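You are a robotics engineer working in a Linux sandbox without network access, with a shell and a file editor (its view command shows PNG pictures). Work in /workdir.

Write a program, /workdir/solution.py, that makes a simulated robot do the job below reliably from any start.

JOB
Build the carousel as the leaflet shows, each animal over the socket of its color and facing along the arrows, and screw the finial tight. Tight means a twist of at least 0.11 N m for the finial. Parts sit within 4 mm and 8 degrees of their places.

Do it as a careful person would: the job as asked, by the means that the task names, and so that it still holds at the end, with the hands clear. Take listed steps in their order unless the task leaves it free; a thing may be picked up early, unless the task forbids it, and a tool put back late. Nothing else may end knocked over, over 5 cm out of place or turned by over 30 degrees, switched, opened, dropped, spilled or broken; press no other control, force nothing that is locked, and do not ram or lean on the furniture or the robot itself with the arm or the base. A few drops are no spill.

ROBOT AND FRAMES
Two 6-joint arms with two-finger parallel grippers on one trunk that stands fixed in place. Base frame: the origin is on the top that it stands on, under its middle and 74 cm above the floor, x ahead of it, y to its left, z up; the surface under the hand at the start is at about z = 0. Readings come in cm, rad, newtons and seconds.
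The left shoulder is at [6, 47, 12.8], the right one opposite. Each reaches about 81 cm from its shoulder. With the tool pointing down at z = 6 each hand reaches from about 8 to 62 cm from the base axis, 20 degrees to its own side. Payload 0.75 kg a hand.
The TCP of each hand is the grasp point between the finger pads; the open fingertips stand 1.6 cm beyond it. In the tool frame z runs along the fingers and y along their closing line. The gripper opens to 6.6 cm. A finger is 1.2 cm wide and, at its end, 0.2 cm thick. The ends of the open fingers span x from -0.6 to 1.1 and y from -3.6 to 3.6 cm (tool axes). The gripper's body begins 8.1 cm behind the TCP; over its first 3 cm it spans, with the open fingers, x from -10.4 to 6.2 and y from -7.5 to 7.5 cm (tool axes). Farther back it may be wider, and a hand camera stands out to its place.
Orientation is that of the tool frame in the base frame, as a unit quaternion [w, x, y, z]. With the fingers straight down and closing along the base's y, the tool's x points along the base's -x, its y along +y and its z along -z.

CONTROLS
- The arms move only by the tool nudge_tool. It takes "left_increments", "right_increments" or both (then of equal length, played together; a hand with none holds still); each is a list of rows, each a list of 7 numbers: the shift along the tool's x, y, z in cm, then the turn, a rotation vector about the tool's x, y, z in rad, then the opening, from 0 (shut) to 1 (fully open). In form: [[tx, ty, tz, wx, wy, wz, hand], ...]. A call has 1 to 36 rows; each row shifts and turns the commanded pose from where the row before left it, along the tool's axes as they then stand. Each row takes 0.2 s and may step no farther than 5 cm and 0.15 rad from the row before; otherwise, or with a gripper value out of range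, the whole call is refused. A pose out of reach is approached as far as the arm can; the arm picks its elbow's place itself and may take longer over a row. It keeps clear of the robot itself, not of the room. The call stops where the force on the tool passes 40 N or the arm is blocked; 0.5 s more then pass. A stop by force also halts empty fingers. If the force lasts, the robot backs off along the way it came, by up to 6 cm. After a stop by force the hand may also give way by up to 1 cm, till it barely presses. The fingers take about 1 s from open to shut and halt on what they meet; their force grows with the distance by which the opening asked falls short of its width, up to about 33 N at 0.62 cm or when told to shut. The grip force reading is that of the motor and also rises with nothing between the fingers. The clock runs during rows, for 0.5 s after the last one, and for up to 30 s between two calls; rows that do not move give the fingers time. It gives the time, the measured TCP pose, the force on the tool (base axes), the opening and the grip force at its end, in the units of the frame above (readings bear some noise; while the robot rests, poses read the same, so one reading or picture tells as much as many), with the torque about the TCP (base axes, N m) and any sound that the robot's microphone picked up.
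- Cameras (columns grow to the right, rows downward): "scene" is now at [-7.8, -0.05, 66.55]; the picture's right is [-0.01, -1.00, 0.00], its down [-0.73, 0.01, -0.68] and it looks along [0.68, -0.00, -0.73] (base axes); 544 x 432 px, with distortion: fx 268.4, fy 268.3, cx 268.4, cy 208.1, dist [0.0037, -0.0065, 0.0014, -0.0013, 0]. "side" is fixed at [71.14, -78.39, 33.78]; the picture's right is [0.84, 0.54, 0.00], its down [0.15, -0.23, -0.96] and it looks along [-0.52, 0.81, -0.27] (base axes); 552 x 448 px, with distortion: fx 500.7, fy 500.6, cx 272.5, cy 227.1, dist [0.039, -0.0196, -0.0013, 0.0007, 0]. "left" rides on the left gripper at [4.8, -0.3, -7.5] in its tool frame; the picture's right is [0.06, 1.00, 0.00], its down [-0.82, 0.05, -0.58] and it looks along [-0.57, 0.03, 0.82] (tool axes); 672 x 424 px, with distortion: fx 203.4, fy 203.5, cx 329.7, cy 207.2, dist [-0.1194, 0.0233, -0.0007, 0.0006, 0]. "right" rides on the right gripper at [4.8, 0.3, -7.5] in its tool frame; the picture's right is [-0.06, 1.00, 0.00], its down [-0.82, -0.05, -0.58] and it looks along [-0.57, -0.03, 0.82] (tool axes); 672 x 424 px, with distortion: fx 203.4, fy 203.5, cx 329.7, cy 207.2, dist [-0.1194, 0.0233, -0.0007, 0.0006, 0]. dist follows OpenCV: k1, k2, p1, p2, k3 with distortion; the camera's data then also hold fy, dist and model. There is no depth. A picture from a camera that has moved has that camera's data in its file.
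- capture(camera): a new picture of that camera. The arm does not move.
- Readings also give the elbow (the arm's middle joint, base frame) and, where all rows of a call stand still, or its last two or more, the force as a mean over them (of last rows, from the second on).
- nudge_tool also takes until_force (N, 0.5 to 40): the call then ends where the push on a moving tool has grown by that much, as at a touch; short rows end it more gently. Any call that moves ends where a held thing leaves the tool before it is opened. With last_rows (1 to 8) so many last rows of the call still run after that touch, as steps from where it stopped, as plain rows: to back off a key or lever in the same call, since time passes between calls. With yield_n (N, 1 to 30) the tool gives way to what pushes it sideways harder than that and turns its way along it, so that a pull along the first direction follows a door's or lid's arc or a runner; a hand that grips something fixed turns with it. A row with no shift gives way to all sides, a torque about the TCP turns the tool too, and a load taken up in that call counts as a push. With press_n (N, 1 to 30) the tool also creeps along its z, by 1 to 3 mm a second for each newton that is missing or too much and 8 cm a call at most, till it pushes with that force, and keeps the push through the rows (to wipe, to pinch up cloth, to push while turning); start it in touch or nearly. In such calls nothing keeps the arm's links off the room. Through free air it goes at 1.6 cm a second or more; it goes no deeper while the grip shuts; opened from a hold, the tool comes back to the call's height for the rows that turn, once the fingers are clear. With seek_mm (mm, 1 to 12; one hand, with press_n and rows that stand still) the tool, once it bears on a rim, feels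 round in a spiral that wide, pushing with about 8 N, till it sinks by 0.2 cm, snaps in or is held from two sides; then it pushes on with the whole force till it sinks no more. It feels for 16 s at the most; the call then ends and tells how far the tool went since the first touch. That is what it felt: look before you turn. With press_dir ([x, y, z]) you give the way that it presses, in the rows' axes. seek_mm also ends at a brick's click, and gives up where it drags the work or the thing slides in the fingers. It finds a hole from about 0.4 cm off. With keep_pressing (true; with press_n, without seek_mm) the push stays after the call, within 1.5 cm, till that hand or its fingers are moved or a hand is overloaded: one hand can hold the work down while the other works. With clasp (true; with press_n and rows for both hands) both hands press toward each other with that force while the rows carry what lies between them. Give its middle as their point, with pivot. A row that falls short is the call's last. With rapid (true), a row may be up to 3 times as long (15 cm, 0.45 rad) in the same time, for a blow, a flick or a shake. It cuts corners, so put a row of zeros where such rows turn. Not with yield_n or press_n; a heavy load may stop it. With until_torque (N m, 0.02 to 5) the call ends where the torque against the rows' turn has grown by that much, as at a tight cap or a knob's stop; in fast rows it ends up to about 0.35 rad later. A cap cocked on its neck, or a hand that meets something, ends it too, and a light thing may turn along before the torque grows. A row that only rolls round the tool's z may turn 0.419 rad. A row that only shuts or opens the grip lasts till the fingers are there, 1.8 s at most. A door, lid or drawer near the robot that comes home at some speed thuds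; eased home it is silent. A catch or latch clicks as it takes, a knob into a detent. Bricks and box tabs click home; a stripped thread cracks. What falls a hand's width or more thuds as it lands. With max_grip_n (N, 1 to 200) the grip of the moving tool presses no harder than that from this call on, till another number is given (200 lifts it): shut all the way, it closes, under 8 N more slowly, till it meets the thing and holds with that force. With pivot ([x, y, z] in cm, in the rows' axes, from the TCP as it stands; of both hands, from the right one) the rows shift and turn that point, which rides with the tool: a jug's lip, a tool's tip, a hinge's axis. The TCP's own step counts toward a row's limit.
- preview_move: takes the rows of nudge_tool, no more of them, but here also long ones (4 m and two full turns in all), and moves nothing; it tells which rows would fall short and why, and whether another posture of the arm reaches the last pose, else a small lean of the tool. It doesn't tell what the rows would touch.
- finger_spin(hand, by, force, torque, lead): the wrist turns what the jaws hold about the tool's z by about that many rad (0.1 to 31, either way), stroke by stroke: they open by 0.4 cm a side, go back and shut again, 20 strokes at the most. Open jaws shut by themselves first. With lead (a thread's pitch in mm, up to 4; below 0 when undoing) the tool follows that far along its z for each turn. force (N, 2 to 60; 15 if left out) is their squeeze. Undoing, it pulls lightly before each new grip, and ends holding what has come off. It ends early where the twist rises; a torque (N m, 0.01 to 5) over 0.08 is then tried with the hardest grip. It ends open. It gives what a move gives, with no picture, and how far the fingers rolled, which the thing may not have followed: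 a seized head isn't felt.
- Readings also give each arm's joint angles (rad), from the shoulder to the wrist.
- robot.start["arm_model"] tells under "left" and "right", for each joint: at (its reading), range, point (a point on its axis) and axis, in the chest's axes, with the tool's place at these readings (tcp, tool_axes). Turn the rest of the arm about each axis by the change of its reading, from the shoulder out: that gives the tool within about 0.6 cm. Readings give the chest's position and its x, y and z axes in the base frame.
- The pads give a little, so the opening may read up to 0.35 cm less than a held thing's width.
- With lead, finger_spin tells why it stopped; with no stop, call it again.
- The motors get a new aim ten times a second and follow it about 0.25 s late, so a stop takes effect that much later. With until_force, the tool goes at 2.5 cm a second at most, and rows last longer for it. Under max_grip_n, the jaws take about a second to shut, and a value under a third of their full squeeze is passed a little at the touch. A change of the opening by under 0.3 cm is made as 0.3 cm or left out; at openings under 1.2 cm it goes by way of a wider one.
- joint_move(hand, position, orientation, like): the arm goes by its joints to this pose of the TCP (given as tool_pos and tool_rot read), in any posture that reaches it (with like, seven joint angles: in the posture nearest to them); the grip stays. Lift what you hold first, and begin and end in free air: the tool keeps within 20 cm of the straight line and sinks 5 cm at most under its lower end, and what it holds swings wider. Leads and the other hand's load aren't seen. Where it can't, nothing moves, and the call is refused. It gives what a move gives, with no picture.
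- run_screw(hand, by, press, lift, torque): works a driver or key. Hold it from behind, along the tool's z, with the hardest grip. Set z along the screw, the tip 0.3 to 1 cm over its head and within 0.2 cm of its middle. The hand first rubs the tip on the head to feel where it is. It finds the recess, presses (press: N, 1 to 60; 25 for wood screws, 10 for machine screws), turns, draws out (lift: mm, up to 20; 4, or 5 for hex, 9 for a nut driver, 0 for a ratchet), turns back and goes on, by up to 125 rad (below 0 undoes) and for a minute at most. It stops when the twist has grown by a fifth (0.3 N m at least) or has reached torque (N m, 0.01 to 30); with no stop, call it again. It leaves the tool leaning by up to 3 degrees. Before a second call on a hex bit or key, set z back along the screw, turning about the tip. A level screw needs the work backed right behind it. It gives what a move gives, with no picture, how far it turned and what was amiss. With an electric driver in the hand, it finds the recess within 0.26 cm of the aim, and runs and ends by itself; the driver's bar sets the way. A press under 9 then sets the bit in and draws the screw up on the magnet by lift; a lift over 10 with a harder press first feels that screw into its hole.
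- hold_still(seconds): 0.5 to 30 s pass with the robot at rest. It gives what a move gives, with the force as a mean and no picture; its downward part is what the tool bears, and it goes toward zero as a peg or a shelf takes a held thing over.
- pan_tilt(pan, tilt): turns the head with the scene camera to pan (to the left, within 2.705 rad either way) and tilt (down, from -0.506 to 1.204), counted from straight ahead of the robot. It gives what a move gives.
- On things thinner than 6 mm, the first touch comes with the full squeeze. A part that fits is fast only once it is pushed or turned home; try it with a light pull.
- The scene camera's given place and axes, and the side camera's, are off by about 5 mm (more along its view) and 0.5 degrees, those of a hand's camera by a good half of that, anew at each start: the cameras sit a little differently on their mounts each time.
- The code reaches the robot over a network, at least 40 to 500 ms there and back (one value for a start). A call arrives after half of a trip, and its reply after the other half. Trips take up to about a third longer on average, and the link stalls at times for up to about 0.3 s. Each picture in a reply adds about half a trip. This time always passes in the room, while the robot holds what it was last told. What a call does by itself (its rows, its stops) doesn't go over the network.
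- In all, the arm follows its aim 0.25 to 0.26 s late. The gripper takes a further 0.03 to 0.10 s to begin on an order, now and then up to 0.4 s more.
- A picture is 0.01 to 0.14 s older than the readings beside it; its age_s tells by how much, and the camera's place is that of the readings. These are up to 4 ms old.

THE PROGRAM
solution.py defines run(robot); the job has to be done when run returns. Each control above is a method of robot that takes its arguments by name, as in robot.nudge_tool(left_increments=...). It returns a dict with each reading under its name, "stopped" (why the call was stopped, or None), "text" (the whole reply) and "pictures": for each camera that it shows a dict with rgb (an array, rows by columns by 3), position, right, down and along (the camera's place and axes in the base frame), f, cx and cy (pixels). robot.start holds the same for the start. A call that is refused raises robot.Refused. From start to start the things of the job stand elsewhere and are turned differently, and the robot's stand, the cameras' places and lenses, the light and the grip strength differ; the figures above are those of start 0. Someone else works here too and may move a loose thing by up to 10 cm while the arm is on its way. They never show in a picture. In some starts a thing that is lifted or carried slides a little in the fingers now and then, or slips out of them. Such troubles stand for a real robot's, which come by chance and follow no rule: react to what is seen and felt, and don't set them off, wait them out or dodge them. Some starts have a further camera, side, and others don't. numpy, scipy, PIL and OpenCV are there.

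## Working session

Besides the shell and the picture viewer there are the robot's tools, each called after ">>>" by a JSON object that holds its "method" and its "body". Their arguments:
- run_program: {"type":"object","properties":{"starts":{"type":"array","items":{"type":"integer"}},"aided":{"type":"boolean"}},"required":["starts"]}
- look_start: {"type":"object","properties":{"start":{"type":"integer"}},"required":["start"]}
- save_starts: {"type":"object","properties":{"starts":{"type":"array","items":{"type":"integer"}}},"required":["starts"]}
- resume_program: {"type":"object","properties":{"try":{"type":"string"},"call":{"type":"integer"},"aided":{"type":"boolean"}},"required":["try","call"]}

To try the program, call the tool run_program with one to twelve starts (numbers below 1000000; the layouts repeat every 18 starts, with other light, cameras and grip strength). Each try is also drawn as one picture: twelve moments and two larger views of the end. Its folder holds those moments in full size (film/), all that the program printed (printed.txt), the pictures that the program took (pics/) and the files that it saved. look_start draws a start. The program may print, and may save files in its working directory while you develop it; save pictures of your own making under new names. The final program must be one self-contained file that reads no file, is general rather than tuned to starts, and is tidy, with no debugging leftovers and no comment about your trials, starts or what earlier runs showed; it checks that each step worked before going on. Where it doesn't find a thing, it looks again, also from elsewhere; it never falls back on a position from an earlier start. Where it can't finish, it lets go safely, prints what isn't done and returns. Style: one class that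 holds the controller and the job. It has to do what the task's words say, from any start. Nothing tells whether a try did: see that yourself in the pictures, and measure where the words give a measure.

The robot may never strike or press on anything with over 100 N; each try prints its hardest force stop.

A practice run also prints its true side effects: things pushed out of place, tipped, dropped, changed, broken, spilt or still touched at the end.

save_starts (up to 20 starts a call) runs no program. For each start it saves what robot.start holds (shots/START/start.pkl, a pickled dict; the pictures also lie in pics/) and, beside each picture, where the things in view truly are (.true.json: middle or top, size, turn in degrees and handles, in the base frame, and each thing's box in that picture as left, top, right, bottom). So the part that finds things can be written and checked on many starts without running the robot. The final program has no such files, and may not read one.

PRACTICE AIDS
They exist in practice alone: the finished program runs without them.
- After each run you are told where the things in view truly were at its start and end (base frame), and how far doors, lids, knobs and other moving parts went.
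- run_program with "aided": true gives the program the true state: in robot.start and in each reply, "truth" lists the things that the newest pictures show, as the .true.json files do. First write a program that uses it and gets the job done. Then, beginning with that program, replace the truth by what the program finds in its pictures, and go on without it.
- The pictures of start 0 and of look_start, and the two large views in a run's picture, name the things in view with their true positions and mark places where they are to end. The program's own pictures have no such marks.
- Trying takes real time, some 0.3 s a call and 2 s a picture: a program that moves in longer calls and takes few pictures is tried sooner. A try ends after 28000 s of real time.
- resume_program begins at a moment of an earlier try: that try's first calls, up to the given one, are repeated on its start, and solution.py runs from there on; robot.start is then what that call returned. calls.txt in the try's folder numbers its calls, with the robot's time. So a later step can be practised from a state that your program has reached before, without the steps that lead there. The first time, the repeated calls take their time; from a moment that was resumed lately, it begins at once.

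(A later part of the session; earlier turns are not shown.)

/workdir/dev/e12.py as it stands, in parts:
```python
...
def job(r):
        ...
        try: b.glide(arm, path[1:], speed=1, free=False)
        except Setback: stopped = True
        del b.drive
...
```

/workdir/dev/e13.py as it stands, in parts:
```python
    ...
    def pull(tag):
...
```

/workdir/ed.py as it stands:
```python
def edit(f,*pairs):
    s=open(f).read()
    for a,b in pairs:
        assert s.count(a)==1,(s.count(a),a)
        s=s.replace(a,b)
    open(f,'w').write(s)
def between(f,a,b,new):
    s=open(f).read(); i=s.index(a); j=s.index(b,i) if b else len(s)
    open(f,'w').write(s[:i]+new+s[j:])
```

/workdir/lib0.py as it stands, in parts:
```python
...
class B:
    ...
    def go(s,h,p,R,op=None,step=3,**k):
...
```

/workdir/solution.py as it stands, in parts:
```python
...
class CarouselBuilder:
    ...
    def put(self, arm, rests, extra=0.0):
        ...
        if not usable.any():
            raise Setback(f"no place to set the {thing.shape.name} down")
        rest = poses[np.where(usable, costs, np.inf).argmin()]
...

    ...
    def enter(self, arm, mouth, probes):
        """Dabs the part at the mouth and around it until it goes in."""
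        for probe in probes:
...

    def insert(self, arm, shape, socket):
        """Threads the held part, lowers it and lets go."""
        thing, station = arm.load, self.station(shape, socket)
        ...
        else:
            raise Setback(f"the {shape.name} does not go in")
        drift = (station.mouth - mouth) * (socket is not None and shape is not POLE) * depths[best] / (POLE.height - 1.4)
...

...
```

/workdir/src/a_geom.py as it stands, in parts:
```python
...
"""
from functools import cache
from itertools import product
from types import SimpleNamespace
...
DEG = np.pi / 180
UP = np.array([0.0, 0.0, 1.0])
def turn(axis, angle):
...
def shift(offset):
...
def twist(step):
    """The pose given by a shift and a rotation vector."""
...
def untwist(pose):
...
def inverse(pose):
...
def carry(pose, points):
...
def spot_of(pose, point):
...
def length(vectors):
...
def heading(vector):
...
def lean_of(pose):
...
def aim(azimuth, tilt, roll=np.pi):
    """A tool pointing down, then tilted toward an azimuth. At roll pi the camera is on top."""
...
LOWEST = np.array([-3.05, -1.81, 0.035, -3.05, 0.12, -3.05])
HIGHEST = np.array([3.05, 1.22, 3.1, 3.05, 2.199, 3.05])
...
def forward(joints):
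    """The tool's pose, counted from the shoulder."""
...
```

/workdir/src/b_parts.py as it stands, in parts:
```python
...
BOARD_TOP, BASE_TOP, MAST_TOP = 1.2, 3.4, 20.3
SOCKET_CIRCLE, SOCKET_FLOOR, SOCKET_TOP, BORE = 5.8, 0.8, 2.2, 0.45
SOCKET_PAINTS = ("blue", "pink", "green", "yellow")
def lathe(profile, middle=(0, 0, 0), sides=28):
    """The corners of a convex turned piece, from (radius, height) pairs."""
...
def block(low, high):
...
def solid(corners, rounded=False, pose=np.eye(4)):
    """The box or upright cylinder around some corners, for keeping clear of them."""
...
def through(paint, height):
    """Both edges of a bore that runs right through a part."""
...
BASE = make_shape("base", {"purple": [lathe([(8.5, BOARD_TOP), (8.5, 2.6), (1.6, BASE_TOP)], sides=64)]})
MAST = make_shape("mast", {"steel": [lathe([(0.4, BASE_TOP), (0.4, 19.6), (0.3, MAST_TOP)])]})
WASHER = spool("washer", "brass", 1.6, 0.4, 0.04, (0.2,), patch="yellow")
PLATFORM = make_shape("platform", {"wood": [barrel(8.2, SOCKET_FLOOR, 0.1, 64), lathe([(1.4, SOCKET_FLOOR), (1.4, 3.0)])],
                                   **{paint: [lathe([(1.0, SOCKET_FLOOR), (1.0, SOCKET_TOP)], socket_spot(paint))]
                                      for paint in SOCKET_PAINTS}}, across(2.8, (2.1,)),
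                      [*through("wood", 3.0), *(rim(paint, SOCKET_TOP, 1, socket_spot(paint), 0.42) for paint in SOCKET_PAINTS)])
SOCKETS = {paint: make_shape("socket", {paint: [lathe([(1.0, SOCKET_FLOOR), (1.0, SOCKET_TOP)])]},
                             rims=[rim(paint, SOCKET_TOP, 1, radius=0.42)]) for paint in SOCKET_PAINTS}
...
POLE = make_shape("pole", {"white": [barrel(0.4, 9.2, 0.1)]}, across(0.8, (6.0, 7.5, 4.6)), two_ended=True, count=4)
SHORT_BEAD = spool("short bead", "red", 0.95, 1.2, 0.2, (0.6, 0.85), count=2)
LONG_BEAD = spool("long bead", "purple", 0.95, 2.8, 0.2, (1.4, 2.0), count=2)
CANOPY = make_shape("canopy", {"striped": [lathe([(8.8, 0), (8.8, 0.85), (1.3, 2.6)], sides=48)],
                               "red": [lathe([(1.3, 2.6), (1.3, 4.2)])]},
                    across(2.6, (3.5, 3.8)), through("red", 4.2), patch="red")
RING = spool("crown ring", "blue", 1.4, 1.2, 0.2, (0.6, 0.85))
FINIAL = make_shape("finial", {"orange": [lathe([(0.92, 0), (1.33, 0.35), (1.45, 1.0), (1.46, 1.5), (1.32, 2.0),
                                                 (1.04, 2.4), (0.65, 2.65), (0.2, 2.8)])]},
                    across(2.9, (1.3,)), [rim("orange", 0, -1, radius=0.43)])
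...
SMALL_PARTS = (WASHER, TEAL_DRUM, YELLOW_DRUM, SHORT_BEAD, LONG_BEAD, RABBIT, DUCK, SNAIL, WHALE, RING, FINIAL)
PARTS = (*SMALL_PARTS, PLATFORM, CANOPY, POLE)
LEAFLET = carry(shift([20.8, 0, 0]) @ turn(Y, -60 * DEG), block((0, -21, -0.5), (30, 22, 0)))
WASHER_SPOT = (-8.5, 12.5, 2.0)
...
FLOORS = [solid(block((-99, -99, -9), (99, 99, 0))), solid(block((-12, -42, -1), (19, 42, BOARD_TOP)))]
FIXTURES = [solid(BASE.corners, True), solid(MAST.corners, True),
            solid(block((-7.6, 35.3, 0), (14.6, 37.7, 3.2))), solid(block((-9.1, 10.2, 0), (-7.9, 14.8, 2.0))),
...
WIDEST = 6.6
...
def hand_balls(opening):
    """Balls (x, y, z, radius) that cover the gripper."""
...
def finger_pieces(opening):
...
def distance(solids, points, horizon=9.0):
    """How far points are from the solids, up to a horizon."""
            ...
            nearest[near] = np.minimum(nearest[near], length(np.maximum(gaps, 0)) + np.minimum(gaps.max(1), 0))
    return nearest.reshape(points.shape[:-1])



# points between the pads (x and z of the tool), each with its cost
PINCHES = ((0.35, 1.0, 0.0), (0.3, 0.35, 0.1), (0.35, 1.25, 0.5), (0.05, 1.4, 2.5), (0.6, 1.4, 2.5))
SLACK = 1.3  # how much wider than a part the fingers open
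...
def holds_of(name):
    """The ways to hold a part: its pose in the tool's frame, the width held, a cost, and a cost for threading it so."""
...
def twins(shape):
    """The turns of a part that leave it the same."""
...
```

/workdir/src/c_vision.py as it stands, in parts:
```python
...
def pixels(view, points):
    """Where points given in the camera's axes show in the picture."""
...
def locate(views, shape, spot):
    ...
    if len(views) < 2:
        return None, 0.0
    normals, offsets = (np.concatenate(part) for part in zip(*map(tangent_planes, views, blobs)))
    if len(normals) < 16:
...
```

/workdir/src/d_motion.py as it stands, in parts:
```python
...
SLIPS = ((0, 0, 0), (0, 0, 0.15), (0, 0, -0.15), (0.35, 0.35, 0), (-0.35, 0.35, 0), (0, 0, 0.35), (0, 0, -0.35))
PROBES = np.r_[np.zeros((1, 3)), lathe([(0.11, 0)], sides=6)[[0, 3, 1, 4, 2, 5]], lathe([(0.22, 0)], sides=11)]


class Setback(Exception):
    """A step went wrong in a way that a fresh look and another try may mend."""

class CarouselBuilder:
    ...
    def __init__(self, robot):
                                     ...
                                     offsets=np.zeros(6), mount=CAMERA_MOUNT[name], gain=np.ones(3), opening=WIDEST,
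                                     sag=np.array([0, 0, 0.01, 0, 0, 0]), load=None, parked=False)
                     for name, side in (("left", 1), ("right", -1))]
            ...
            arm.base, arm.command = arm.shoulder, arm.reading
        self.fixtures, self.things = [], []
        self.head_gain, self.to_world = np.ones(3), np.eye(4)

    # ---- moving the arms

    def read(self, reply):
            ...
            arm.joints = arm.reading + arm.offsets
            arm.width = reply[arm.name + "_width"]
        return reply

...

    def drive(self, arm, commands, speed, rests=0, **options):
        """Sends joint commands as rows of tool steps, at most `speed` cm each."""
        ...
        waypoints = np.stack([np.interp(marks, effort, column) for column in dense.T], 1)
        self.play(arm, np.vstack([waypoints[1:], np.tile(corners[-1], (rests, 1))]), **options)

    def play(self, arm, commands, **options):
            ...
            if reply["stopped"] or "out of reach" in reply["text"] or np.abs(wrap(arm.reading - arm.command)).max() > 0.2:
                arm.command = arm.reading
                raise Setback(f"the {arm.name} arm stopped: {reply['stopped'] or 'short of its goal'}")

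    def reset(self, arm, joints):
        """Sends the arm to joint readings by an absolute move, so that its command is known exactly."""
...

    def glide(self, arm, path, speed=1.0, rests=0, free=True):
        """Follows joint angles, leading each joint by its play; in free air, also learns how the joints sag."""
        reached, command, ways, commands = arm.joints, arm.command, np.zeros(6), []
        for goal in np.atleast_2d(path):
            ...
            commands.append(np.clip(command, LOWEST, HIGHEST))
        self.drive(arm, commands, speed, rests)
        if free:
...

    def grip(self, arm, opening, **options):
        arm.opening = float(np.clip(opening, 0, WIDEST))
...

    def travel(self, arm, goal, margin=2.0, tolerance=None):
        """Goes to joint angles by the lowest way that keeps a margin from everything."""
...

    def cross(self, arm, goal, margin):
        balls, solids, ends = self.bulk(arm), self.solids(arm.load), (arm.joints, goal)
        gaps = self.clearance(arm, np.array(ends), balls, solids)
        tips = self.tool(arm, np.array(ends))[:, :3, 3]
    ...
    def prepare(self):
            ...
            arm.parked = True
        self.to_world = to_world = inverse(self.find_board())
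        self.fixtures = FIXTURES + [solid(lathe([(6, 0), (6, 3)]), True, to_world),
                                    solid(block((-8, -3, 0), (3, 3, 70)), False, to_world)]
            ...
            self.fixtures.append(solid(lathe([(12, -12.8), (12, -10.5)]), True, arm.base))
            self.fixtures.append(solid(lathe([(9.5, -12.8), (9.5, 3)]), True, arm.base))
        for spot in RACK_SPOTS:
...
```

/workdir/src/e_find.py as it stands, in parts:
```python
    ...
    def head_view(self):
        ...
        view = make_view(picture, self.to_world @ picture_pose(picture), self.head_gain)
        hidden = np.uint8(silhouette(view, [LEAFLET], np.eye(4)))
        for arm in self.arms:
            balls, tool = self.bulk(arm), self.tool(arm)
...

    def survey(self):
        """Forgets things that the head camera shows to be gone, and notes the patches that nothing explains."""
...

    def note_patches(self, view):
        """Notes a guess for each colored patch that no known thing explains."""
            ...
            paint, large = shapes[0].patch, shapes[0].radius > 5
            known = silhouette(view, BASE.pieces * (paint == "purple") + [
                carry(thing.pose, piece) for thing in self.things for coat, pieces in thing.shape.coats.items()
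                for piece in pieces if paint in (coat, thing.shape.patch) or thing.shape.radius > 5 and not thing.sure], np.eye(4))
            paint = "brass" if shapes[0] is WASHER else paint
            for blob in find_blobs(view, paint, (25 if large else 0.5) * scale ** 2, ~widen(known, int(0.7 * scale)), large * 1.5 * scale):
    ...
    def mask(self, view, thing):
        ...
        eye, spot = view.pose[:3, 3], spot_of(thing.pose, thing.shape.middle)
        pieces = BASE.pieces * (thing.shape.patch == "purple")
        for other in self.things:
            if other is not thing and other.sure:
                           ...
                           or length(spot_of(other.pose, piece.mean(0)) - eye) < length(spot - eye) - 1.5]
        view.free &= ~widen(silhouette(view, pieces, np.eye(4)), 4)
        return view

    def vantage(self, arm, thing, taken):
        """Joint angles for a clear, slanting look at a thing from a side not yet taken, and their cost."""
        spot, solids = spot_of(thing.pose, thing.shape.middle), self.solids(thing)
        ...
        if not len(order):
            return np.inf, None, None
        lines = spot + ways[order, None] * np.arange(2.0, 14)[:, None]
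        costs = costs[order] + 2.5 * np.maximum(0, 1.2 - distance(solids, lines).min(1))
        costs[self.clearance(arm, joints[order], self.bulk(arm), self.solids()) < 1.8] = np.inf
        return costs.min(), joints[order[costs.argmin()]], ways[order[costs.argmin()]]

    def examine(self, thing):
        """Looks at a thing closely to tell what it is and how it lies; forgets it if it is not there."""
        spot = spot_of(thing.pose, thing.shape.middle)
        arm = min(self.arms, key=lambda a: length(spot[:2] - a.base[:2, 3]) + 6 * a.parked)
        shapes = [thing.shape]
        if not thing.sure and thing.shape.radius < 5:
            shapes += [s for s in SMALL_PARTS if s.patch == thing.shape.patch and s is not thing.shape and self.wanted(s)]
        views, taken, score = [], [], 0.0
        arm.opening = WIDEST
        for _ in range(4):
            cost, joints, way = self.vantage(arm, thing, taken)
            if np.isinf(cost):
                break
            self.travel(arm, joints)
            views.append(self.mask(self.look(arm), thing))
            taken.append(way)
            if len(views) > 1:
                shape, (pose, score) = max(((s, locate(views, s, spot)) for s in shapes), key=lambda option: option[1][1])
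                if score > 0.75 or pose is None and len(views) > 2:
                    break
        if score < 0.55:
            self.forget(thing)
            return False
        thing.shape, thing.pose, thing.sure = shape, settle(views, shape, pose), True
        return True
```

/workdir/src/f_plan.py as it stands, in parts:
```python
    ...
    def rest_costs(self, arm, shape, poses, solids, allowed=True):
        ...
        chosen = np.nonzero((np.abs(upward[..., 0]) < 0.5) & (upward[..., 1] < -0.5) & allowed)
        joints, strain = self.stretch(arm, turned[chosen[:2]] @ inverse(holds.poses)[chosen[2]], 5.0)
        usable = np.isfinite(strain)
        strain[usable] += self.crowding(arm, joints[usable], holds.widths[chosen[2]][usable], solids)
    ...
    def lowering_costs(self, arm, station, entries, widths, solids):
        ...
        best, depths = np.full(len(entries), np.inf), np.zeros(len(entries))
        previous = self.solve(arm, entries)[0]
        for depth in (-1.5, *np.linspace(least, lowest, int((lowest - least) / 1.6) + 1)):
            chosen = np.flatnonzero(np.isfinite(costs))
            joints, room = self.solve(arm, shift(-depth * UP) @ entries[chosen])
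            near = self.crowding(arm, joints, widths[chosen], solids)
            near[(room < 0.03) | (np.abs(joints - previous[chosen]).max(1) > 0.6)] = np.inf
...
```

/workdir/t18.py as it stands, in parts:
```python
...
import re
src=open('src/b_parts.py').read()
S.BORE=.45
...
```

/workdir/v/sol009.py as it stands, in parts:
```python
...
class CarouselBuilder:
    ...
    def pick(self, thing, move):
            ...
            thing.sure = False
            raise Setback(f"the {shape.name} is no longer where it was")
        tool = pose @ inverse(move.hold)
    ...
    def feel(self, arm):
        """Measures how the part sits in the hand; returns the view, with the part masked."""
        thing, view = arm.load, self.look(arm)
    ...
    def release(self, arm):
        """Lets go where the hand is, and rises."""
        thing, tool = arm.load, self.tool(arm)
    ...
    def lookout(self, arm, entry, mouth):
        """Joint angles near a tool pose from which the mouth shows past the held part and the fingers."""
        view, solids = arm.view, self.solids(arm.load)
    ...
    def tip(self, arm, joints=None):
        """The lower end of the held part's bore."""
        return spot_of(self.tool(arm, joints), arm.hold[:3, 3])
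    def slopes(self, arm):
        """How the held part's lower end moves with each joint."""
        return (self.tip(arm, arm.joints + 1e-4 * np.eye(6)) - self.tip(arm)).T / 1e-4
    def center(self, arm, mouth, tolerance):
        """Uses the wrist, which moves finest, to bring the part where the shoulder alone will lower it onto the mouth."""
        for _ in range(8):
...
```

```bash
cd /workdir && cp -r src src_bak1 && python3 - <<'E'
from ed import *
edit('src/a_geom.py',('from functools import cache\nfrom itertools import product','from collections import Counter\nfrom contextlib import suppress\nfrom functools import cache\nfrom itertools import chain, product'))
edit('src/b_parts.py',('5.8, 0.8, 2.2, 0.45','5.8, 0.8, 2.2, 0.475'),
 ('"brass", 1.6, 0.4, 0.04,','"brass", 1.6, 0.4, 0.08,'),
 ('"red", 0.95, 1.2, 0.2,','"red", 0.95, 1.2, 0.25,'),
 ('LEAFLET = carry(shift([20.8, 0, 0]) @ turn(Y, -60 * DEG), block((0, -21, -0.5), (30, 22, 0)))',
  'LEAFLET = carry(shift([20.8, 0, 0]) @ turn(Y, -60 * DEG), list(product(np.linspace(0, 30, 7), np.linspace(-21, 22, 9), (-0.5, 0))))'),
 ('FIXTURES = [solid(BASE.corners, True), solid(MAST.corners, True),','FIXTURES = [solid(lathe([(8.5, 0), (8.5, 2.9)]), True), solid(lathe([(5, 0), (5, BASE_TOP)]), True), solid(MAST.corners, True),'),
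 ('    return nearest.reshape(points.shape[:-1])\n\n\n\n','    return nearest.reshape(points.shape[:-1])\n\n\n'))
open('src/b_parts.py','a').write('''

def misplacement(shape, pose, seat):
    """How far a part is from a seat: sideways, upward, and by what angle."""
    gap = spot_of(pose, shape.middle) - spot_of(seat, shape.middle)
    if not shape.rounded:
        angle = length(untwist(inverse(seat) @ pose)[3:])
    else:
        angle = np.arccos(min(1.0, abs(pose[2, 2]))) if shape.two_ended else lean_of(pose)
    return length(gap[:2]), gap[2], angle


def sits(shape, pose, seat):
    aside, above, angle = misplacement(shape, pose, seat)
    return aside < 0.7 and above < 0.6 and angle < (8 if shape.rounded else 5) * DEG
''')
edit('src/c_vision.py',
 ('''sag=np.array([0, 0, 0.01, 0, 0, 0]), load=None, parked=False)''','''sag=np.array([0, 0, 0.01, 0, 0, 0]), load=None, parked=False, adrift=True)'''),
 ) if 'sag=np.array' in open('src/c_vision.py').read() else edit('src/d_motion.py',
 ('''sag=np.array([0, 0, 0.01, 0, 0, 0]), load=None, parked=False)''','''sag=np.array([0, 0, 0.01, 0, 0, 0]), load=None, parked=False, adrift=True)'''))
edit('src/d_motion.py',
 ('''            arm.width = reply[arm.name + "_width"]''','''            arm.width, arm.posture = reply[arm.name + "_width"], reply[arm.name + "_joint angles"]'''),
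 ('''                arm.command = arm.reading
                raise''','''                arm.command, arm.adrift = arm.reading, True
                raise'''),
 ('''        self.head_gain, self.to_world = np.ones(3), np.eye(4)''','''        self.head_gain, self.to_world = np.ones(3), np.eye(4)
        self.shunned = []  # tool poses in which taking a part has failed
        self.tight = False'''),
 ('''    def drive(self, arm, commands, speed, rests=0, **options):''','''    def drive(self, arm, commands, speed, **options):'''),
 ('''        self.play(arm, np.vstack([waypoints[1:], np.tile(corners[-1], (rests, 1))]), **options)''','''        self.play(arm, waypoints[1:], **options)'''),
 ('''    def glide(self, arm, path, speed=1.0, rests=0, free=True):
        """Follows joint angles, leading each joint by its play; in free air, also learns how the joints sag."""
''','''    def glide(self, arm, path, speed=1.0, free=True, **options):
        """Follows joint angles, leading each joint by its play; in free air, also learns how the joints sag."""
        if arm.adrift:
            self.anchor(arm)
'''),
 ('self.drive(arm, commands, speed, rests)','self.drive(arm, commands, speed, **options)'),
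 ('''    def grip(self, arm, opening, **options):''','''    def rise(self, arm, height):
        """Lifts the tool straight up, as far as the arm reaches."""
        goals = shift(np.outer(np.linspace(height, 0.5, 8), UP)) @ self.tool(arm)
        reached = self.solve(arm, goals)[1] > 0
        if reached.any():
            self.slide(arm, goals[reached.argmax()], speed=1.5)

    def grip(self, arm, opening, **options):'''),
 ('lathe([(9.5, -12.8), (9.5, 3)])','lathe([(10.6, -12.8), (10.6, 3)])'),
 ('''        self.to_world = to_world = inverse(self.find_board())
''','''        self.things = []
        self.to_world = to_world = inverse(self.find_board())
'''))
between('src/d_motion.py','    def reset(self, arm, joints):','    def glide(','''    def anchor(self, arm):
        """Gives the arm an absolute aim where it stands, so that its command is known exactly."""
        joints = np.clip(arm.reading - arm.sag, LOWEST, HIGHEST)
        pose = arm.shoulder @ forward(joints)
        x, y, z, w = Rotation.from_matrix(pose[:3, :3]).as_quat().tolist()
        with suppress(self.robot.Refused):
            reply = self.read(self.robot.joint_move(hand=arm.name, position=pose[:3, 3].tolist(), orientation=[w, x, y, z],
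                                                    like=list(map(float, arm.posture))))
            arm.command, arm.adrift = joints, bool(reply["stopped"])

''')
between('src/d_motion.py','    def travel(self','    def cross(','''    def travel(self, arm, goal, margin=2.0, opening=None):
        """Gets the other arm out of the way and goes to joint angles; a new opening is taken once there is room for it."""
        for other in self.arms:
            if other is not arm and not other.parked:
                self.park(other)
        if opening and self.clearance(arm, arm.joints, hand_balls(opening), self.solids()) > 0.4:
            arm.opening = opening
        self.cross(arm, goal, margin)
        if opening and arm.opening != opening:
            self.grip(arm, opening)

''')
edit('src/d_motion.py',('''    def cross(self, arm, goal, margin):
''','''    def cross(self, arm, goal, margin):
        """Goes to joint angles by the lowest way that keeps a margin from everything."""
'''))

# ---- finding
between('src/e_find.py','    def survey(self):','    def note_patches(','''    def surveys(self):
        """Looks over the table ever more thoroughly, and pauses after each look."""
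        table = carry(self.to_world, block((3, -54, 0), (63, 54, 0)))
        yield self.survey(self.head_view(), table)
        for arm in self.arms:
            self.park(arm)
        yield self.survey(self.head_view(), table)
        for spot in SEARCH_SPOTS:
            for view in self.views_of(SimpleNamespace(shape=CANOPY, pose=shift(spot)), 1):
                yield self.survey(view, lathe([(16, 0)], spot))

    def survey(self, view, region):
        """Forgets things that a view shows to be gone, and notes the patches in a region that nothing explains."""
        free = view.free & ~silhouette(view, [LEAFLET], np.eye(4))
        view.free = free & ~self.drawn(view, [thing for thing in self.things if thing.seated])
        for thing in self.things:
            if not thing.seated and thing.shape is not POLE:
                visible, painted = coverage(view, thing.shape, thing.pose)
                if visible > 0.6 and (not thing.sure or painted < 0.35):
                    self.forget(thing)
        view.free = free & silhouette(view, [region], np.eye(4))
        self.note_patches(view)

    @staticmethod
    def drawn(view, things):
        return silhouette(view, [carry(thing.pose, piece) for thing in things for piece in thing.shape.pieces], np.eye(4))

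    def bare_base(self, view):
        """The pixels in which the base shows."""
        covered = self.drawn(view, [thing for thing in self.things if thing.seated and thing.shape is PLATFORM])
        return silhouette(view, BASE.pieces, np.eye(4)) & widen(~covered, 2)

    def track_platform(self, view):
        """Measures how the platform has turned and shifted, and takes what rides on it along."""
        platform, free = self.seated(PLATFORM), view.free
        others = [t for t in self.things if t.sure and t.pose[2, 3] > platform.pose[2, 3] + 0.5 and (t.seated or t.shape.radius > 5)]
        view.free = free & ~widen(self.drawn(view, others) | silhouette(view, MAST.pieces, np.eye(4)), 1)
        guesses = [*platform.pose @ turn(Z, np.array([0, -0.08, 0.08, -0.2, 0.2])), turn_to_sockets([view], platform.pose)]
        found = [fit_pose([view], PLATFORM, pose, [0.2, 0.2, 0.1, 1e-4, 1e-4, 0.1], (6, 4, 3, 2)) for pose in guesses]
        votes = [sum(np.sum(silhouette(view, PLATFORM.coats[paint], pose) & view.free & (paint_map(view, paint) > 0.5))
                     for paint in SOCKET_PAINTS) * share * (1 + 0.1 * (k == 0)) for k, (pose, share) in enumerate(found)]
        view.free = free
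        if max(votes) > 0.8 * (view.focal[0] / length(view.pose[:3, 3] - platform.pose[:3, 3])) ** 2:
            pose = found[np.argmax(votes)][0]
            moved = shift([*pose[:2, 3], platform.pose[2, 3]]) @ turn(Z, heading(pose[:3, 0])) @ inverse(platform.pose)
            for thing in self.things:
                if thing is platform or thing.seated and thing.socket:
                    thing.pose = moved @ thing.pose

''')
edit('src/e_find.py',
 ('''        hidden = np.uint8(silhouette(view, [LEAFLET], np.eye(4)))
''','''        hidden = np.uint8(silhouette(view, [LEAFLET], np.eye(4)))
'''),
 ('''            known = silhouette(view, BASE.pieces * (paint == "purple") + [
                carry(thing.pose, piece) for thing in self.things for coat, pieces in thing.shape.coats.items()
                for piece in pieces if paint in (coat, thing.shape.patch) or thing.shape.radius > 5 and not thing.sure], np.eye(4))
''','''            known = self.bare_base(view) & (paint == "purple") | silhouette(view, [
                carry(thing.pose, piece) for thing in self.things for coat, pieces in thing.shape.coats.items()
                for piece in pieces if paint in (coat, thing.shape.patch) or thing.shape.radius > 5 and not thing.sure], np.eye(4))
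'''),
 ('''        pieces = BASE.pieces * (thing.shape.patch == "purple")
''','''        pieces = []
'''),
 ('''        view.free &= ~widen(silhouette(view, pieces, np.eye(4)), 4)
''','''        view.free &= ~widen(silhouette(view, pieces, np.eye(4)) | self.bare_base(view) & (thing.shape.patch == "purple"), 4)
'''),
 ('''"""Joint angles for a clear, slanting look at a thing from a side not yet taken, and their cost."""''','''"""Joint angles for a clear, slanting look at a thing from a side not yet taken, and that side; or None."""'''),
 ('''            return np.inf, None, None
''','''            return None
'''),
 ('''joints[order], self.bulk(arm), self.solids()) < 1.8] = np.inf
        return costs.min(), joints[order[costs.argmin()]], ways[order[costs.argmin()]]
''','''joints[order], hand_balls(WIDEST), self.solids()) < 1.8] = np.inf
        return (joints[order[costs.argmin()]], ways[order[costs.argmin()]]) if np.isfinite(costs.min()) else None

    def views_of(self, thing, count):
        """Yields close views of a thing, each from another side."""
        taken = []
        for arm in sorted(self.arms, key=lambda a: length(thing.pose[:2, 3] - a.base[:2, 3]) + 6 * a.parked):
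            while not arm.load and len(taken) < count and (vantage := self.vantage(arm, thing, taken)):
                self.travel(arm, vantage[0], opening=WIDEST)
                taken.append(vantage[1])
                yield self.look(arm)
'''))
between('src/e_find.py','    def examine(self, thing):',None,'''    def examine(self, thing):
        """Looks at a thing closely to tell what it is and how it lies; forgets it if it is not there."""
        spot, shapes = spot_of(thing.pose, thing.shape.middle), [thing.shape]
        if not thing.sure and thing.shape.radius < 5:
            shapes += [s for s in SMALL_PARTS if s.patch == thing.shape.patch and s is not thing.shape and self.wanted(s)]
        views, score = [], 0.0
        for view in self.views_of(thing, 4):
            views.append(self.mask(view, thing))
            if len(views) > 1:
                shape, (pose, score) = max(((s, locate(views, s, spot)) for s in shapes), key=lambda option: option[1][1])
                if score > 0.75 or pose is None and len(views) > 2:
                    break
        if score < 0.55:
            self.forget(thing)
            return False
        thing.shape, thing.pose, thing.sure = shape, settle(views, shape, pose), True
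        return True

    def find(self, station):
        """A loose part for a station, with its place and that of its neighbors known."""
        shape = station.shape
        for _ in self.surveys():
            guesses = [t for t in self.things if not t.sure and t.shape.patch == shape.patch and (t.shape.radius > 5) == (shape.radius > 5)]
            for guess in sorted(guesses, key=lambda t: t.shape is not shape):
                if self.wanted(shape):
                    self.examine(guess)
            if not self.wanted(shape):
                break
        else:
            self.examine(self.note(shape, station.seats[0], False))
        loose = [thing for thing in self.things if thing.shape is shape and thing.sure and not thing.seated]
        if not loose:
            raise Setback(f"the {shape.name} is not in view")
        thing = min(loose, key=lambda t: min(length(t.pose[:2, 3] - station.mouth[:2]), 15))
        for other in self.things:
            if not other.sure and length(other.pose[:2, 3] - thing.pose[:2, 3]) < 6 + other.shape.radius + shape.radius:
                self.examine(other)
        return thing

''')
edit('src/f_plan.py',
 ('''        joints, strain = self.stretch(arm, turned[chosen[:2]] @ inverse(holds.poses)[chosen[2]], 5.0)
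''','''        tools = turned[chosen[:2]] @ inverse(holds.poses)[chosen[2]]
        joints, strain = self.stretch(arm, tools, 5.0)
        for failed in self.shunned:
            strain += 2.0 * (length(tools[:, :3, 3] - failed[:3, 3]) < 2) * (np.sum(tools[:, :3, :3] * failed[:3, :3], (1, 2)) > 2.85)
'''),
 ('''        previous = self.solve(arm, entries)[0]
''','''        previous = self.solve(arm, entries)[0]
        if station.shape is FINIAL:
            turned, strain = self.stretch(arm, turn(Z, -FIRST_TURN) @ entries, 2.0)
            costs += strain + np.where(np.abs(turned - previous).max(1) < 1.3, 15 * (1 + entries[:, 2, 2]), np.inf)
'''))
open('src/f_plan.py','a').write('\n')
import re
f=[f for f in('src/c_vision.py','src/d_motion.py') if 'PROBES = ' in open(f).read()][0]; print(f)
edit(f,('''PROBES = np.r_''','''SEARCH_SPOTS = [(x, y * side, 2.0) for side in (1, -1) for x, y in ((-8, 8), (9, 9), (8, 30), (-16, 28))]
FIRST_TURN = 42 * DEG  # enough for the finial to catch the thread
TWIST = 0.14  # N m at which the finial counts as tight, with a margin over the 0.11 asked for
PROBES = np.r_'''))
E
cat > src/g_work.py <<'E'
    # ---- handling the parts

    def grasp(self, thing, move):
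        """Checks from just above that a part is still where it was, and grips it."""
        arm, shape = move.arm, thing.shape
        self.shunned.append(move.pose @ inverse(move.hold))
        self.travel(arm, self.solve(arm, shift(5 * UP) @ self.shunned[-1])[0], opening=min(WIDEST, move.width + 2 * SLACK))
        view = self.mask(self.look(arm), thing)
        pose, share = best_fit(view, shape, shift(2 * PROBES[:7]) @ move.pose, [0.3, 0.3, 0.05, 0.004, 0.004, 0.02], (8, 5, 3, 2, 2))
        if share < 0.35:
            thing.sure = False
            raise Setback(f"the {shape.name} is no longer where it was")
        tool = pose @ inverse(move.hold)
        arm.opening = min(WIDEST, move.width + SLACK)
        self.slide(arm, shift(2 * UP) @ tool, speed=2, tolerance=0.2)
        self.slide(arm, tool, tolerance=0.13)
        self.grip(arm, 0)
        if abs(arm.width - move.width) > 0.65 or arm.width < EMPTY:
            self.grip(arm, max(move.width, arm.width) + SLACK)
            thing.sure = False
            raise Setback(f"the fingers have missed the {shape.name}")
        miss = untwist(inverse(self.tool(arm)) @ tool)
        arm.load, arm.hold, arm.held = thing, twist(miss * [1, 0, 1, 0, 1, 0]) @ move.hold, move.width
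        arm.share, arm.tries = 1.0, 0

    def pick(self, thing, move):
        self.grasp(thing, move)
        self.rise(move.arm, 5)
        self.feel(move.arm)
        self.shunned.pop()

    def feel(self, arm):
        """Measures how the part sits in the hand; returns the view, with the part masked."""
        shape = arm.load.shape
        if arm.width < EMPTY:
            arm.load.pose, arm.load.sure, arm.load = shift([*self.tip(arm)[:2], 3.0]), False, None
            raise Setback(f"the {shape.name} has slipped out of the hand")
        view = self.look(arm)
        pads, large = view.tool @ shift([0.35, 0, 1]), shape.radius > 5
        slips = [twist([x, 0, z, 0, angle, 0]) for x, z, angle in SLIPS if not (angle and shape is WASHER)]
        guesses = pads @ np.array(slips) @ inverse(pads) @ view.tool @ arm.hold
        if shape is PLATFORM:
            guesses = np.array([turn_to_sockets([view], pose) for pose in guesses])
        spread = [0.15, 0.05, 0.1, 0.01 + 0.01 * large, 0.015 if shape is WASHER else 0.04, 0.01 + 0.01 * large]
        pose, arm.share = best_fit(view, shape, guesses, spread, (14, 8, 5, 3, 2, 2) if large else (8, 5, 3, 2, 2),
                                   pads, enough=min(0.7, 0.85 * arm.share))
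        arm.hold = inverse(view.tool) @ pose
        view.free &= ~widen(silhouette(view, shape.pieces, pose), 3)
        return view

    def release(self, arm):
        """Lets go where the hand is, and rises."""
        arm.load.pose = self.tool(arm) @ arm.hold
        self.grip(arm, max(arm.held, arm.width) + SLACK)
        arm.load = None
        with suppress(Setback):
            self.rise(arm, 4)

    def put(self, arm, rests=None):
        """Sets the held part down, in the best of some resting poses or wherever there is room."""
        thing, solids = arm.load, self.solids(arm.load, floors=False)
        rests, extra = self.rests(thing, solids) if rests is None else (rests, np.zeros(len(rests)))
        poses = (rests[:, None] @ twins(thing.shape)).reshape(-1, 4, 4)
        tools = poses @ inverse(arm.hold)
        joints, costs = self.stretch(arm, tools, 5.0)
        costs += np.repeat(extra, len(twins(thing.shape))) + 4 * tools[:, 2, 1] ** 2
        usable = np.isfinite(costs) & (tools[:, 2, 2] < -0.3)
        if not usable.any():
            raise Setback(f"no place to set the {thing.shape.name} down")
        costs[usable] += np.minimum(self.crowding(arm, joints[usable], np.full(usable.sum(), arm.held), solids), 50)
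        rest = poses[np.where(usable, costs, np.inf).argmin()]
        self.travel(arm, self.solve(arm, shift(5 * UP) @ rest @ inverse(arm.hold))[0])
        self.feel(arm)
        tool = rest @ inverse(arm.hold)
        self.slide(arm, shift(UP) @ tool, tolerance=0.3)
        with suppress(Setback):
            self.glide(arm, self.line(arm, shift(-0.15 * UP) @ tool), speed=0.5, free=False)
        self.release(arm)
        thing.pose = rest
        self.examine(thing)

    # ---- threading a part

    def lookout(self, arm, entry, mouth):
        """Joint angles near a tool pose from which the mouth shows past the held part and the fingers."""
        view, solids = arm.view, self.solids(arm.load)
        hand = view.pose @ inverse(arm.mount)
        free = ~widen(silhouette(view, finger_pieces(arm.width), hand) | silhouette(view, arm.load.shape.pieces, hand @ arm.hold), 6)
        spans, angles = np.array(list(product(np.arange(0, 16, 0.5), np.arange(-180, 180, 20) * DEG))).T
        steps = spot_of(turn(Z, heading(entry[:3, 0]) + angles), (1, 0, 0)) * spans[:, None]
        tools = shift(steps + 1.3 * UP) @ entry
        joints, room = self.solve(arm, tools)
        shown = read_mask(free, pixels(view, carry(inverse(tools @ arm.mount), lathe([(0.9, 0)], mouth, 8)))).all(1)
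        usable = shown & (room > 0.02) & (np.abs(joints - self.solve(arm, entry)[0]).max(1) < 0.7)
        for k in np.flatnonzero(usable):
            way = self.line(arm, shift(1.3 * UP) @ entry, tools[k], joints[k])
            ray = mouth + np.linspace(0.25, 0.9, 12)[:, None] * (spot_of(tools[k], arm.mount[:3, 3]) - mouth)
            if self.clearance(arm, np.vstack([joints[k], way]), self.bulk(arm), solids).min() > 0.5 and distance(solids, ray).min() > 0.5:
                return joints[k]
        return self.solve(arm, shift(1.3 * UP) @ entry)[0]

    def sight_mouth(self, view, station):
        """Where the top of the mast, of a pole or of a socket is, as seen in a view, and how well it shows."""
        if station.shape is FINIAL:
            shape, pose = RING, self.seated(RING).pose
        elif station.socket is None:
            shape, pose = MAST, np.eye(4)
        elif station.shape is POLE:
            shape, pose = SOCKETS[station.socket], shift(station.mouth - SOCKET_TOP * UP)
        else:
            shape, pose = POLE, shift(station.mouth - POLE.height * UP)
        if shape is not RING:
            view.free &= silhouette(view, [lathe([(1.7, -0.6), (1.7, 0)], station.mouth)], np.eye(4))
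        guesses = shift(1.5 * PROBES[[0, 7, 9, 11, 13, 15, 17]]) @ pose
        found, share = best_fit(view, shape, guesses, [0.3, 0.3, 0.1 if shape is RING else 1e-3, 1e-4, 1e-4, 1e-4], enough=0.85)
        return station.mouth + found[:3, 3] - pose[:3, 3], share

    def tip(self, arm, joints=None):
        """The lower end of the held part's bore."""
        return spot_of(self.tool(arm, joints), arm.hold[:3, 3])

    def slopes(self, arm):
        """How the held part's lower end moves with each joint."""
        return (self.tip(arm, arm.joints + 1e-4 * np.eye(6)) - self.tip(arm)).T / 1e-4

    def center(self, arm, mouth):
        """Uses the wrist, which moves finest, to bring the part where the shoulder alone will lower it onto the mouth."""
        for _ in range(4):
            slopes = self.slopes(arm)[:, [1, 3, 4]]
            change = np.clip(np.linalg.lstsq(slopes, mouth - self.tip(arm), rcond=1e-3)[0][1:], -0.08, 0.08)
            if length(slopes[:2, 1:] @ change) < 0.05:
                break
            moving = np.r_[0, 0, 0, np.abs(slopes[:2, 1:] * change).max(0) > 0.025, 0]
            goal = arm.joints + moving * np.r_[0, 0, 0, change, 0]
            self.glide(arm, [goal + moving * np.r_[0, 0, 0, 0.012 * np.sign(slopes[2, 1:]), 0], goal], speed=0.3)

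    def nod(self, arm, heights, free):
        """Brings the part's lower end to one height after the other, by the shoulder alone."""
        changes = (np.array(heights) - self.tip(arm)[2]) / self.slopes(arm)[2, 1]
        self.glide(arm, arm.joints + np.outer(changes, np.eye(6)[1]), speed=0.3, free=free)

    def enter(self, arm, mouth, probes):
        """Dabs the part at the mouth and around it until it goes in."""
        for probe in probes:
            self.center(arm, mouth + probe)
            self.nod(arm, [mouth[2] - 0.6], free=False)
            if self.tip(arm)[2] < mouth[2] - 0.3:
                self.nod(arm, [mouth[2] - 1.1], free=False)
                if arm.width < EMPTY:
                    return True
                if self.tip(arm)[2] < mouth[2] - 0.75:
                    self.feel(arm)
                    return self.tip(arm)[2] < mouth[2] - 0.6 and length(self.tip(arm)[:2] - mouth[:2]) < 0.6
            self.nod(arm, self.tip(arm)[2] + np.array([1.1, 0.6]), free=True)
        return False

    def catch_thread(self, arm, mouth, probes):
        """Sets the finial on the mast and gives it a first turn, until it holds against a light pull."""
        start = self.tool(arm)
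        for probe in probes:
            self.center(arm, mouth + probe)
            self.nod(arm, [mouth[2] - 0.5], free=False)
            axis = shift(self.tip(arm))
            turns = turn(Z, np.linspace(0, -FIRST_TURN, 9)[1:])
            self.glide(arm, self.solve(arm, axis @ turns @ inverse(axis) @ shift(-0.2 * UP) @ self.tool(arm))[0], free=False)
            height = self.tip(arm)[2]
            self.nod(arm, [height + 0.9], free=False)
            if self.tip(arm)[2] < height + 0.35:
                return True
            self.slide(arm, shift(0.5 * UP) @ start)
            self.slide(arm, start, tolerance=0.2)
        return False

    def insert(self, arm, shape, socket):
        """Threads the held part, lowers it and lets go."""
        thing, station = arm.load, self.station(shape, socket)
        entries = shift(station.depth * UP) @ station.seats @ inverse(arm.hold)
        costs, depths = self.lowering_costs(arm, station, entries, np.full(len(entries), arm.held), self.solids(thing, floors=False))
        best = (costs + station.costs).argmin()
        if np.isinf(costs[best]) or arm.tries >= len(PROBE_ROUNDS):
            return self.put(arm)
        probes, arm.tries = PROBE_ROUNDS[arm.tries], arm.tries + 1
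        self.travel(arm, self.lookout(arm, entries[best], station.mouth), margin=1.5)
        view = self.feel(arm)
        if socket:
            self.track_platform(view)
            station = self.station(shape, socket)
        if length(untwist(inverse(entries[best]) @ station.seats[best] @ inverse(arm.hold))[3:]) > 10 * DEG:
            return None
        mouth, share = self.sight_mouth(view, station)
        if share < 0.25 and socket and shape is not POLE:
            self.verify(self.seated(POLE, socket))
            return None
        entry = shift(mouth - station.seats[best, :3, 3]) @ station.seats[best]
        self.slide(arm, shift(1.3 * UP) @ entry @ inverse(arm.hold), tolerance=0.3)
        self.feel(arm)
        self.slide(arm, shift(0.7 * UP) @ entry @ inverse(arm.hold), tolerance=0.2)
        if not (self.catch_thread if shape is FINIAL else self.enter)(arm, mouth, probes):
            raise Setback(f"the {shape.name} does not go in")
        if shape is not FINIAL:
            drift = (station.mouth - mouth) * (socket is not None and shape is not POLE) * depths[best] / (POLE.height - 1.4)
            with suppress(Setback):
                self.glide(arm, self.line(arm, shift(drift - (depths[best] - 0.05) * UP) @ entry @ inverse(arm.hold)), speed=0.8, free=False)
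        self.release(arm)
        thing.pose, thing.seated, thing.socket = entry if shape is FINIAL else station.seats[best], True, socket
        return self.verify(thing, self.look(arm))

    # ---- checking and mending

    def verify(self, thing, *views):
        """Checks that a part sits in its place, looking from further sides if need be."""
        shape = thing.shape
        for view in chain(views, self.views_of(thing, 2)):
            if thing.socket or shape is PLATFORM:
                self.track_platform(view)
            pose, share = fit_pose([self.mask(view, thing)], shape, thing.pose, [0.2, 0.2, 0.3, 0.02, 0.02, 0.15])
            visible, painted = coverage(view, shape, pose)
            if share > (0.6 if shape is POLE else 0.5) and visible > 0.3 and painted > 0.45 and sits(shape, pose, thing.pose):
                return
        for other in self.things:
            if other is thing or shape is POLE and other.seated and other.socket == thing.socket:
                other.seated = other.sure = False
        self.examine(thing)
        raise Setback(f"the {shape.name} does not show in its place")

    def adjust(self, thing, station):
        """Grips a part that is on its rod but stuck or turned, and sets it right."""
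        shape, seat, holds = thing.shape, station.seats[0], holds_of(thing.shape.name)
        if not sits(shape, thing.pose, seat):
            solids = self.solids(thing, floors=False)
            goal = shift(max(0, misplacement(shape, thing.pose, seat)[1] - 1.5) * UP) @ seat
            costs, turned = map(np.array, zip(*(self.rest_costs(arm, shape, np.array([thing.pose, goal]), solids) for arm in self.arms)))
            side, hold = np.unravel_index(costs.sum(1).argmin(), costs[:, 0].shape)
            if np.isinf(costs[side, :, hold].sum()):
                raise Setback(f"no way to reach the {shape.name}")
            arm, pose = self.arms[side], thing.pose @ twins(shape)[turned[side, 0, hold]]
            self.grasp(thing, SimpleNamespace(arm=arm, hold=holds.poses[hold], width=holds.widths[hold], pose=pose))
            self.feel(arm)
            now, goals = self.tool(arm) @ arm.hold, goal @ twins(shape)
            goal = goals[np.sum(goals[:, :3, :3] * now[:3, :3], (1, 2)).argmax()]
            goal[:2, 3] = now[:2, 3]
            with suppress(Setback):
                self.glide(arm, self.line(arm, goal @ inverse(arm.hold)), speed=0.5, free=False)
            self.release(arm)
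        if shape is PLATFORM:
            seat = seat @ turn(Z, heading(thing.pose[:3, 0]))
        settled = sits(shape, thing.pose, seat) and not any(arm.load for arm in self.arms)
        thing.pose, thing.seated, thing.socket = seat, True, station.socket
        if not settled or not thing.sure:
            self.verify(thing)

    # ---- screwing the finial down

    def strokes(self):
        """The arm, and the tool's attitudes along the longest stroke that turns the finial down."""
        options = []
        for arm, tilt in product(self.arms, (15, 22, 30)):
            attitudes = aim(self.bearing(arm, (0, 0)) + np.linspace(55, -55, 12) * DEG, tilt * DEG, 0) @ shift([-0.35, 0, -1])
            usable = np.isfinite(self.stretch(arm, shift((MAST_TOP + 0.4) * UP) @ attitudes, 3.5)[1])
            options.append((usable.sum() - tilt / 3 - arm.parked, arm, attitudes[usable]))
        return max(options, key=lambda option: option[0] * 1.0 - 99 * (len(option[2]) < 4))[1:]

    def sight_finial(self, arm):
        """Measures where the finial is; returns the gap between it and the ring."""
        view, finial, ring = self.look(arm), self.seated(FINIAL), self.seated(RING)
        pose, score = best_fit(view, FINIAL, shift(np.outer((0, -0.4, 0.4), UP)) @ finial.pose, [0.3, 0.3, 0.2, 1e-3, 1e-3, 1e-3], enough=0.5)
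        if score < 0.35:
            self.rise(arm, 4)
            self.verify(finial)
            raise Setback("the finial does not show well")
        finial.pose = pose
        view.free &= ~widen(silhouette(view, FINIAL.pieces, pose), 3)
        under = fit_pose([view], RING, shift([*pose[:2, 3], ring.pose[2, 3]]), [0.04, 0.04, 0.3, 1e-3, 1e-3, 1e-3])[0]
        return pose[2, 3] - under[2, 3] - RING.height

    def tighten(self):
        """Turns the finial stroke by stroke, until it is down on the ring and its twist has stopped the hand twice."""
        finial, (arm, attitudes), stops = self.seated(FINIAL), self.strokes(), 0
        opening = FINIAL.grips[0][0] + SLACK
        self.travel(arm, self.solve(arm, shift(finial.pose[:3, 3] + 3.9 * UP) @ attitudes[0])[0], margin=1.0, opening=opening)
        for _ in range(500 // len(attitudes)):
            gap = self.sight_finial(arm)
            if stops >= 2:
                break
            tools = shift(finial.pose[:3, 3] + 1.4 * UP) @ attitudes
            path = self.solve(arm, tools)[0]
            self.slide(arm, tools[0], tolerance=0.12)
            self.grip(arm, 0, max_grip_n=20)
            try:
                self.glide(arm, self.solve(arm, shift(-0.1 * UP) @ tools[1:])[0], speed=1.5, free=False, until_torque=TWIST)
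                stops = 0
            except Setback as stop:
                stops += "torque" in str(stop)
            self.grip(arm, opening, max_grip_n=200)
            self.glide(arm, path[np.abs(path[:, 5] - arm.joints[5]).argmin()::-1], speed=2)
        self.rise(arm, 4)
        if stops < 2 or gap > 0.4:
            raise Setback("the finial is not tight on the ring")
        self.tight = True

    # ---- the job

    def undone(self):
        return [(shape, socket) for shape, socket in STEPS
                if not any(thing.seated and thing.shape is shape and thing.socket == socket for thing in self.things)]

    def advance(self, shape, socket):
        """Takes the part of a step one move nearer to its place."""
        for arm in self.arms:
            if arm.load:
                return self.insert(arm, shape, socket) if arm.load.shape is shape else self.put(arm)
        if shape is CANOPY:
            for thing in self.things:
                if thing.seated and not thing.shape.rounded:
                    self.verify(thing)
        station = self.station(shape, socket)
        thing = self.find(station)
        aside, above, _ = misplacement(shape, thing.pose, station.seats[0])
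        if aside < 0.9 and above < station.depth + 0.3 and abs(thing.pose[2, 2]) > 0.9:
            return self.adjust(thing, station)
        move = self.plan(thing, station)
        self.pick(thing, move)
        return None if move.rest is None else self.put(move.arm, move.rest[None])

    def attempt(self, action, *arguments):
        """Runs an action; after a setback, draws the hands back a little. Tells whether it went through."""
        try:
            action(*arguments)
            return True
        except (Setback, self.robot.Refused) as setback:
            print("Setback:", setback)
        for arm in self.arms:
            if not arm.parked:
                with suppress(Setback, self.robot.Refused):
                    self.rise(arm, 2.5)
        return False

    def build(self):
        """Works through the leaflet's steps, with a limited number of moves for each."""
        moves = Counter()
        if not any(self.attempt(self.prepare) for _ in range(3)):
            return
        while not self.tight:
            shape, socket = (*self.undone(), (None, None))[0]
            key = (shape and shape.name, socket)
            moves[key] += 1
            if moves[key] > (MOVES if shape else 3):
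                return
            self.attempt(self.advance, shape, socket) if shape else self.attempt(self.tighten)

    def finish(self):
        """Sets down what the hands still hold, clears them away and tells what is not done."""
        for arm in self.arms:
            for action in (self.put, self.put, self.release):
                if arm.load:
                    self.attempt(action, arm)
            any(arm.parked or self.attempt(self.park, arm) for _ in range(3))
        for shape, socket in self.undone():
            print(f"Not done: the {shape.name}" + (f" at the {socket} socket" if socket else ""))
        print("The carousel is built, and the finial is tight." if self.tight else "Not done: screwing the finial tight")
E
cat > src/z_run.py <<'E'


def run(robot):
    builder = CarouselBuilder(robot)
    try:
        builder.build()
    finally:
        builder.finish()
E
python3 - <<'E'
from ed import *
f=[f for f in('src/c_vision.py','src/d_motion.py') if 'PROBES = ' in open(f).read()][0]
edit(f,('''lathe([(0.22, 0)], sides=11)]
''','''lathe([(0.22, 0)], sides=11)]
PROBE_ROUNDS = (PROBES[[0, 0, 1, 2]], PROBES[:7], PROBES[[0, 7, 12, 9, 14, 16, 10]], PROBES[[0, 8, 13, 11, 15, 17]])
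EMPTY = 0.25  # shut fingers that read less than this hold nothing
MOVES = 20  # how many moves one step may take
'''))
E
```

```text
src/d_motion.py
```

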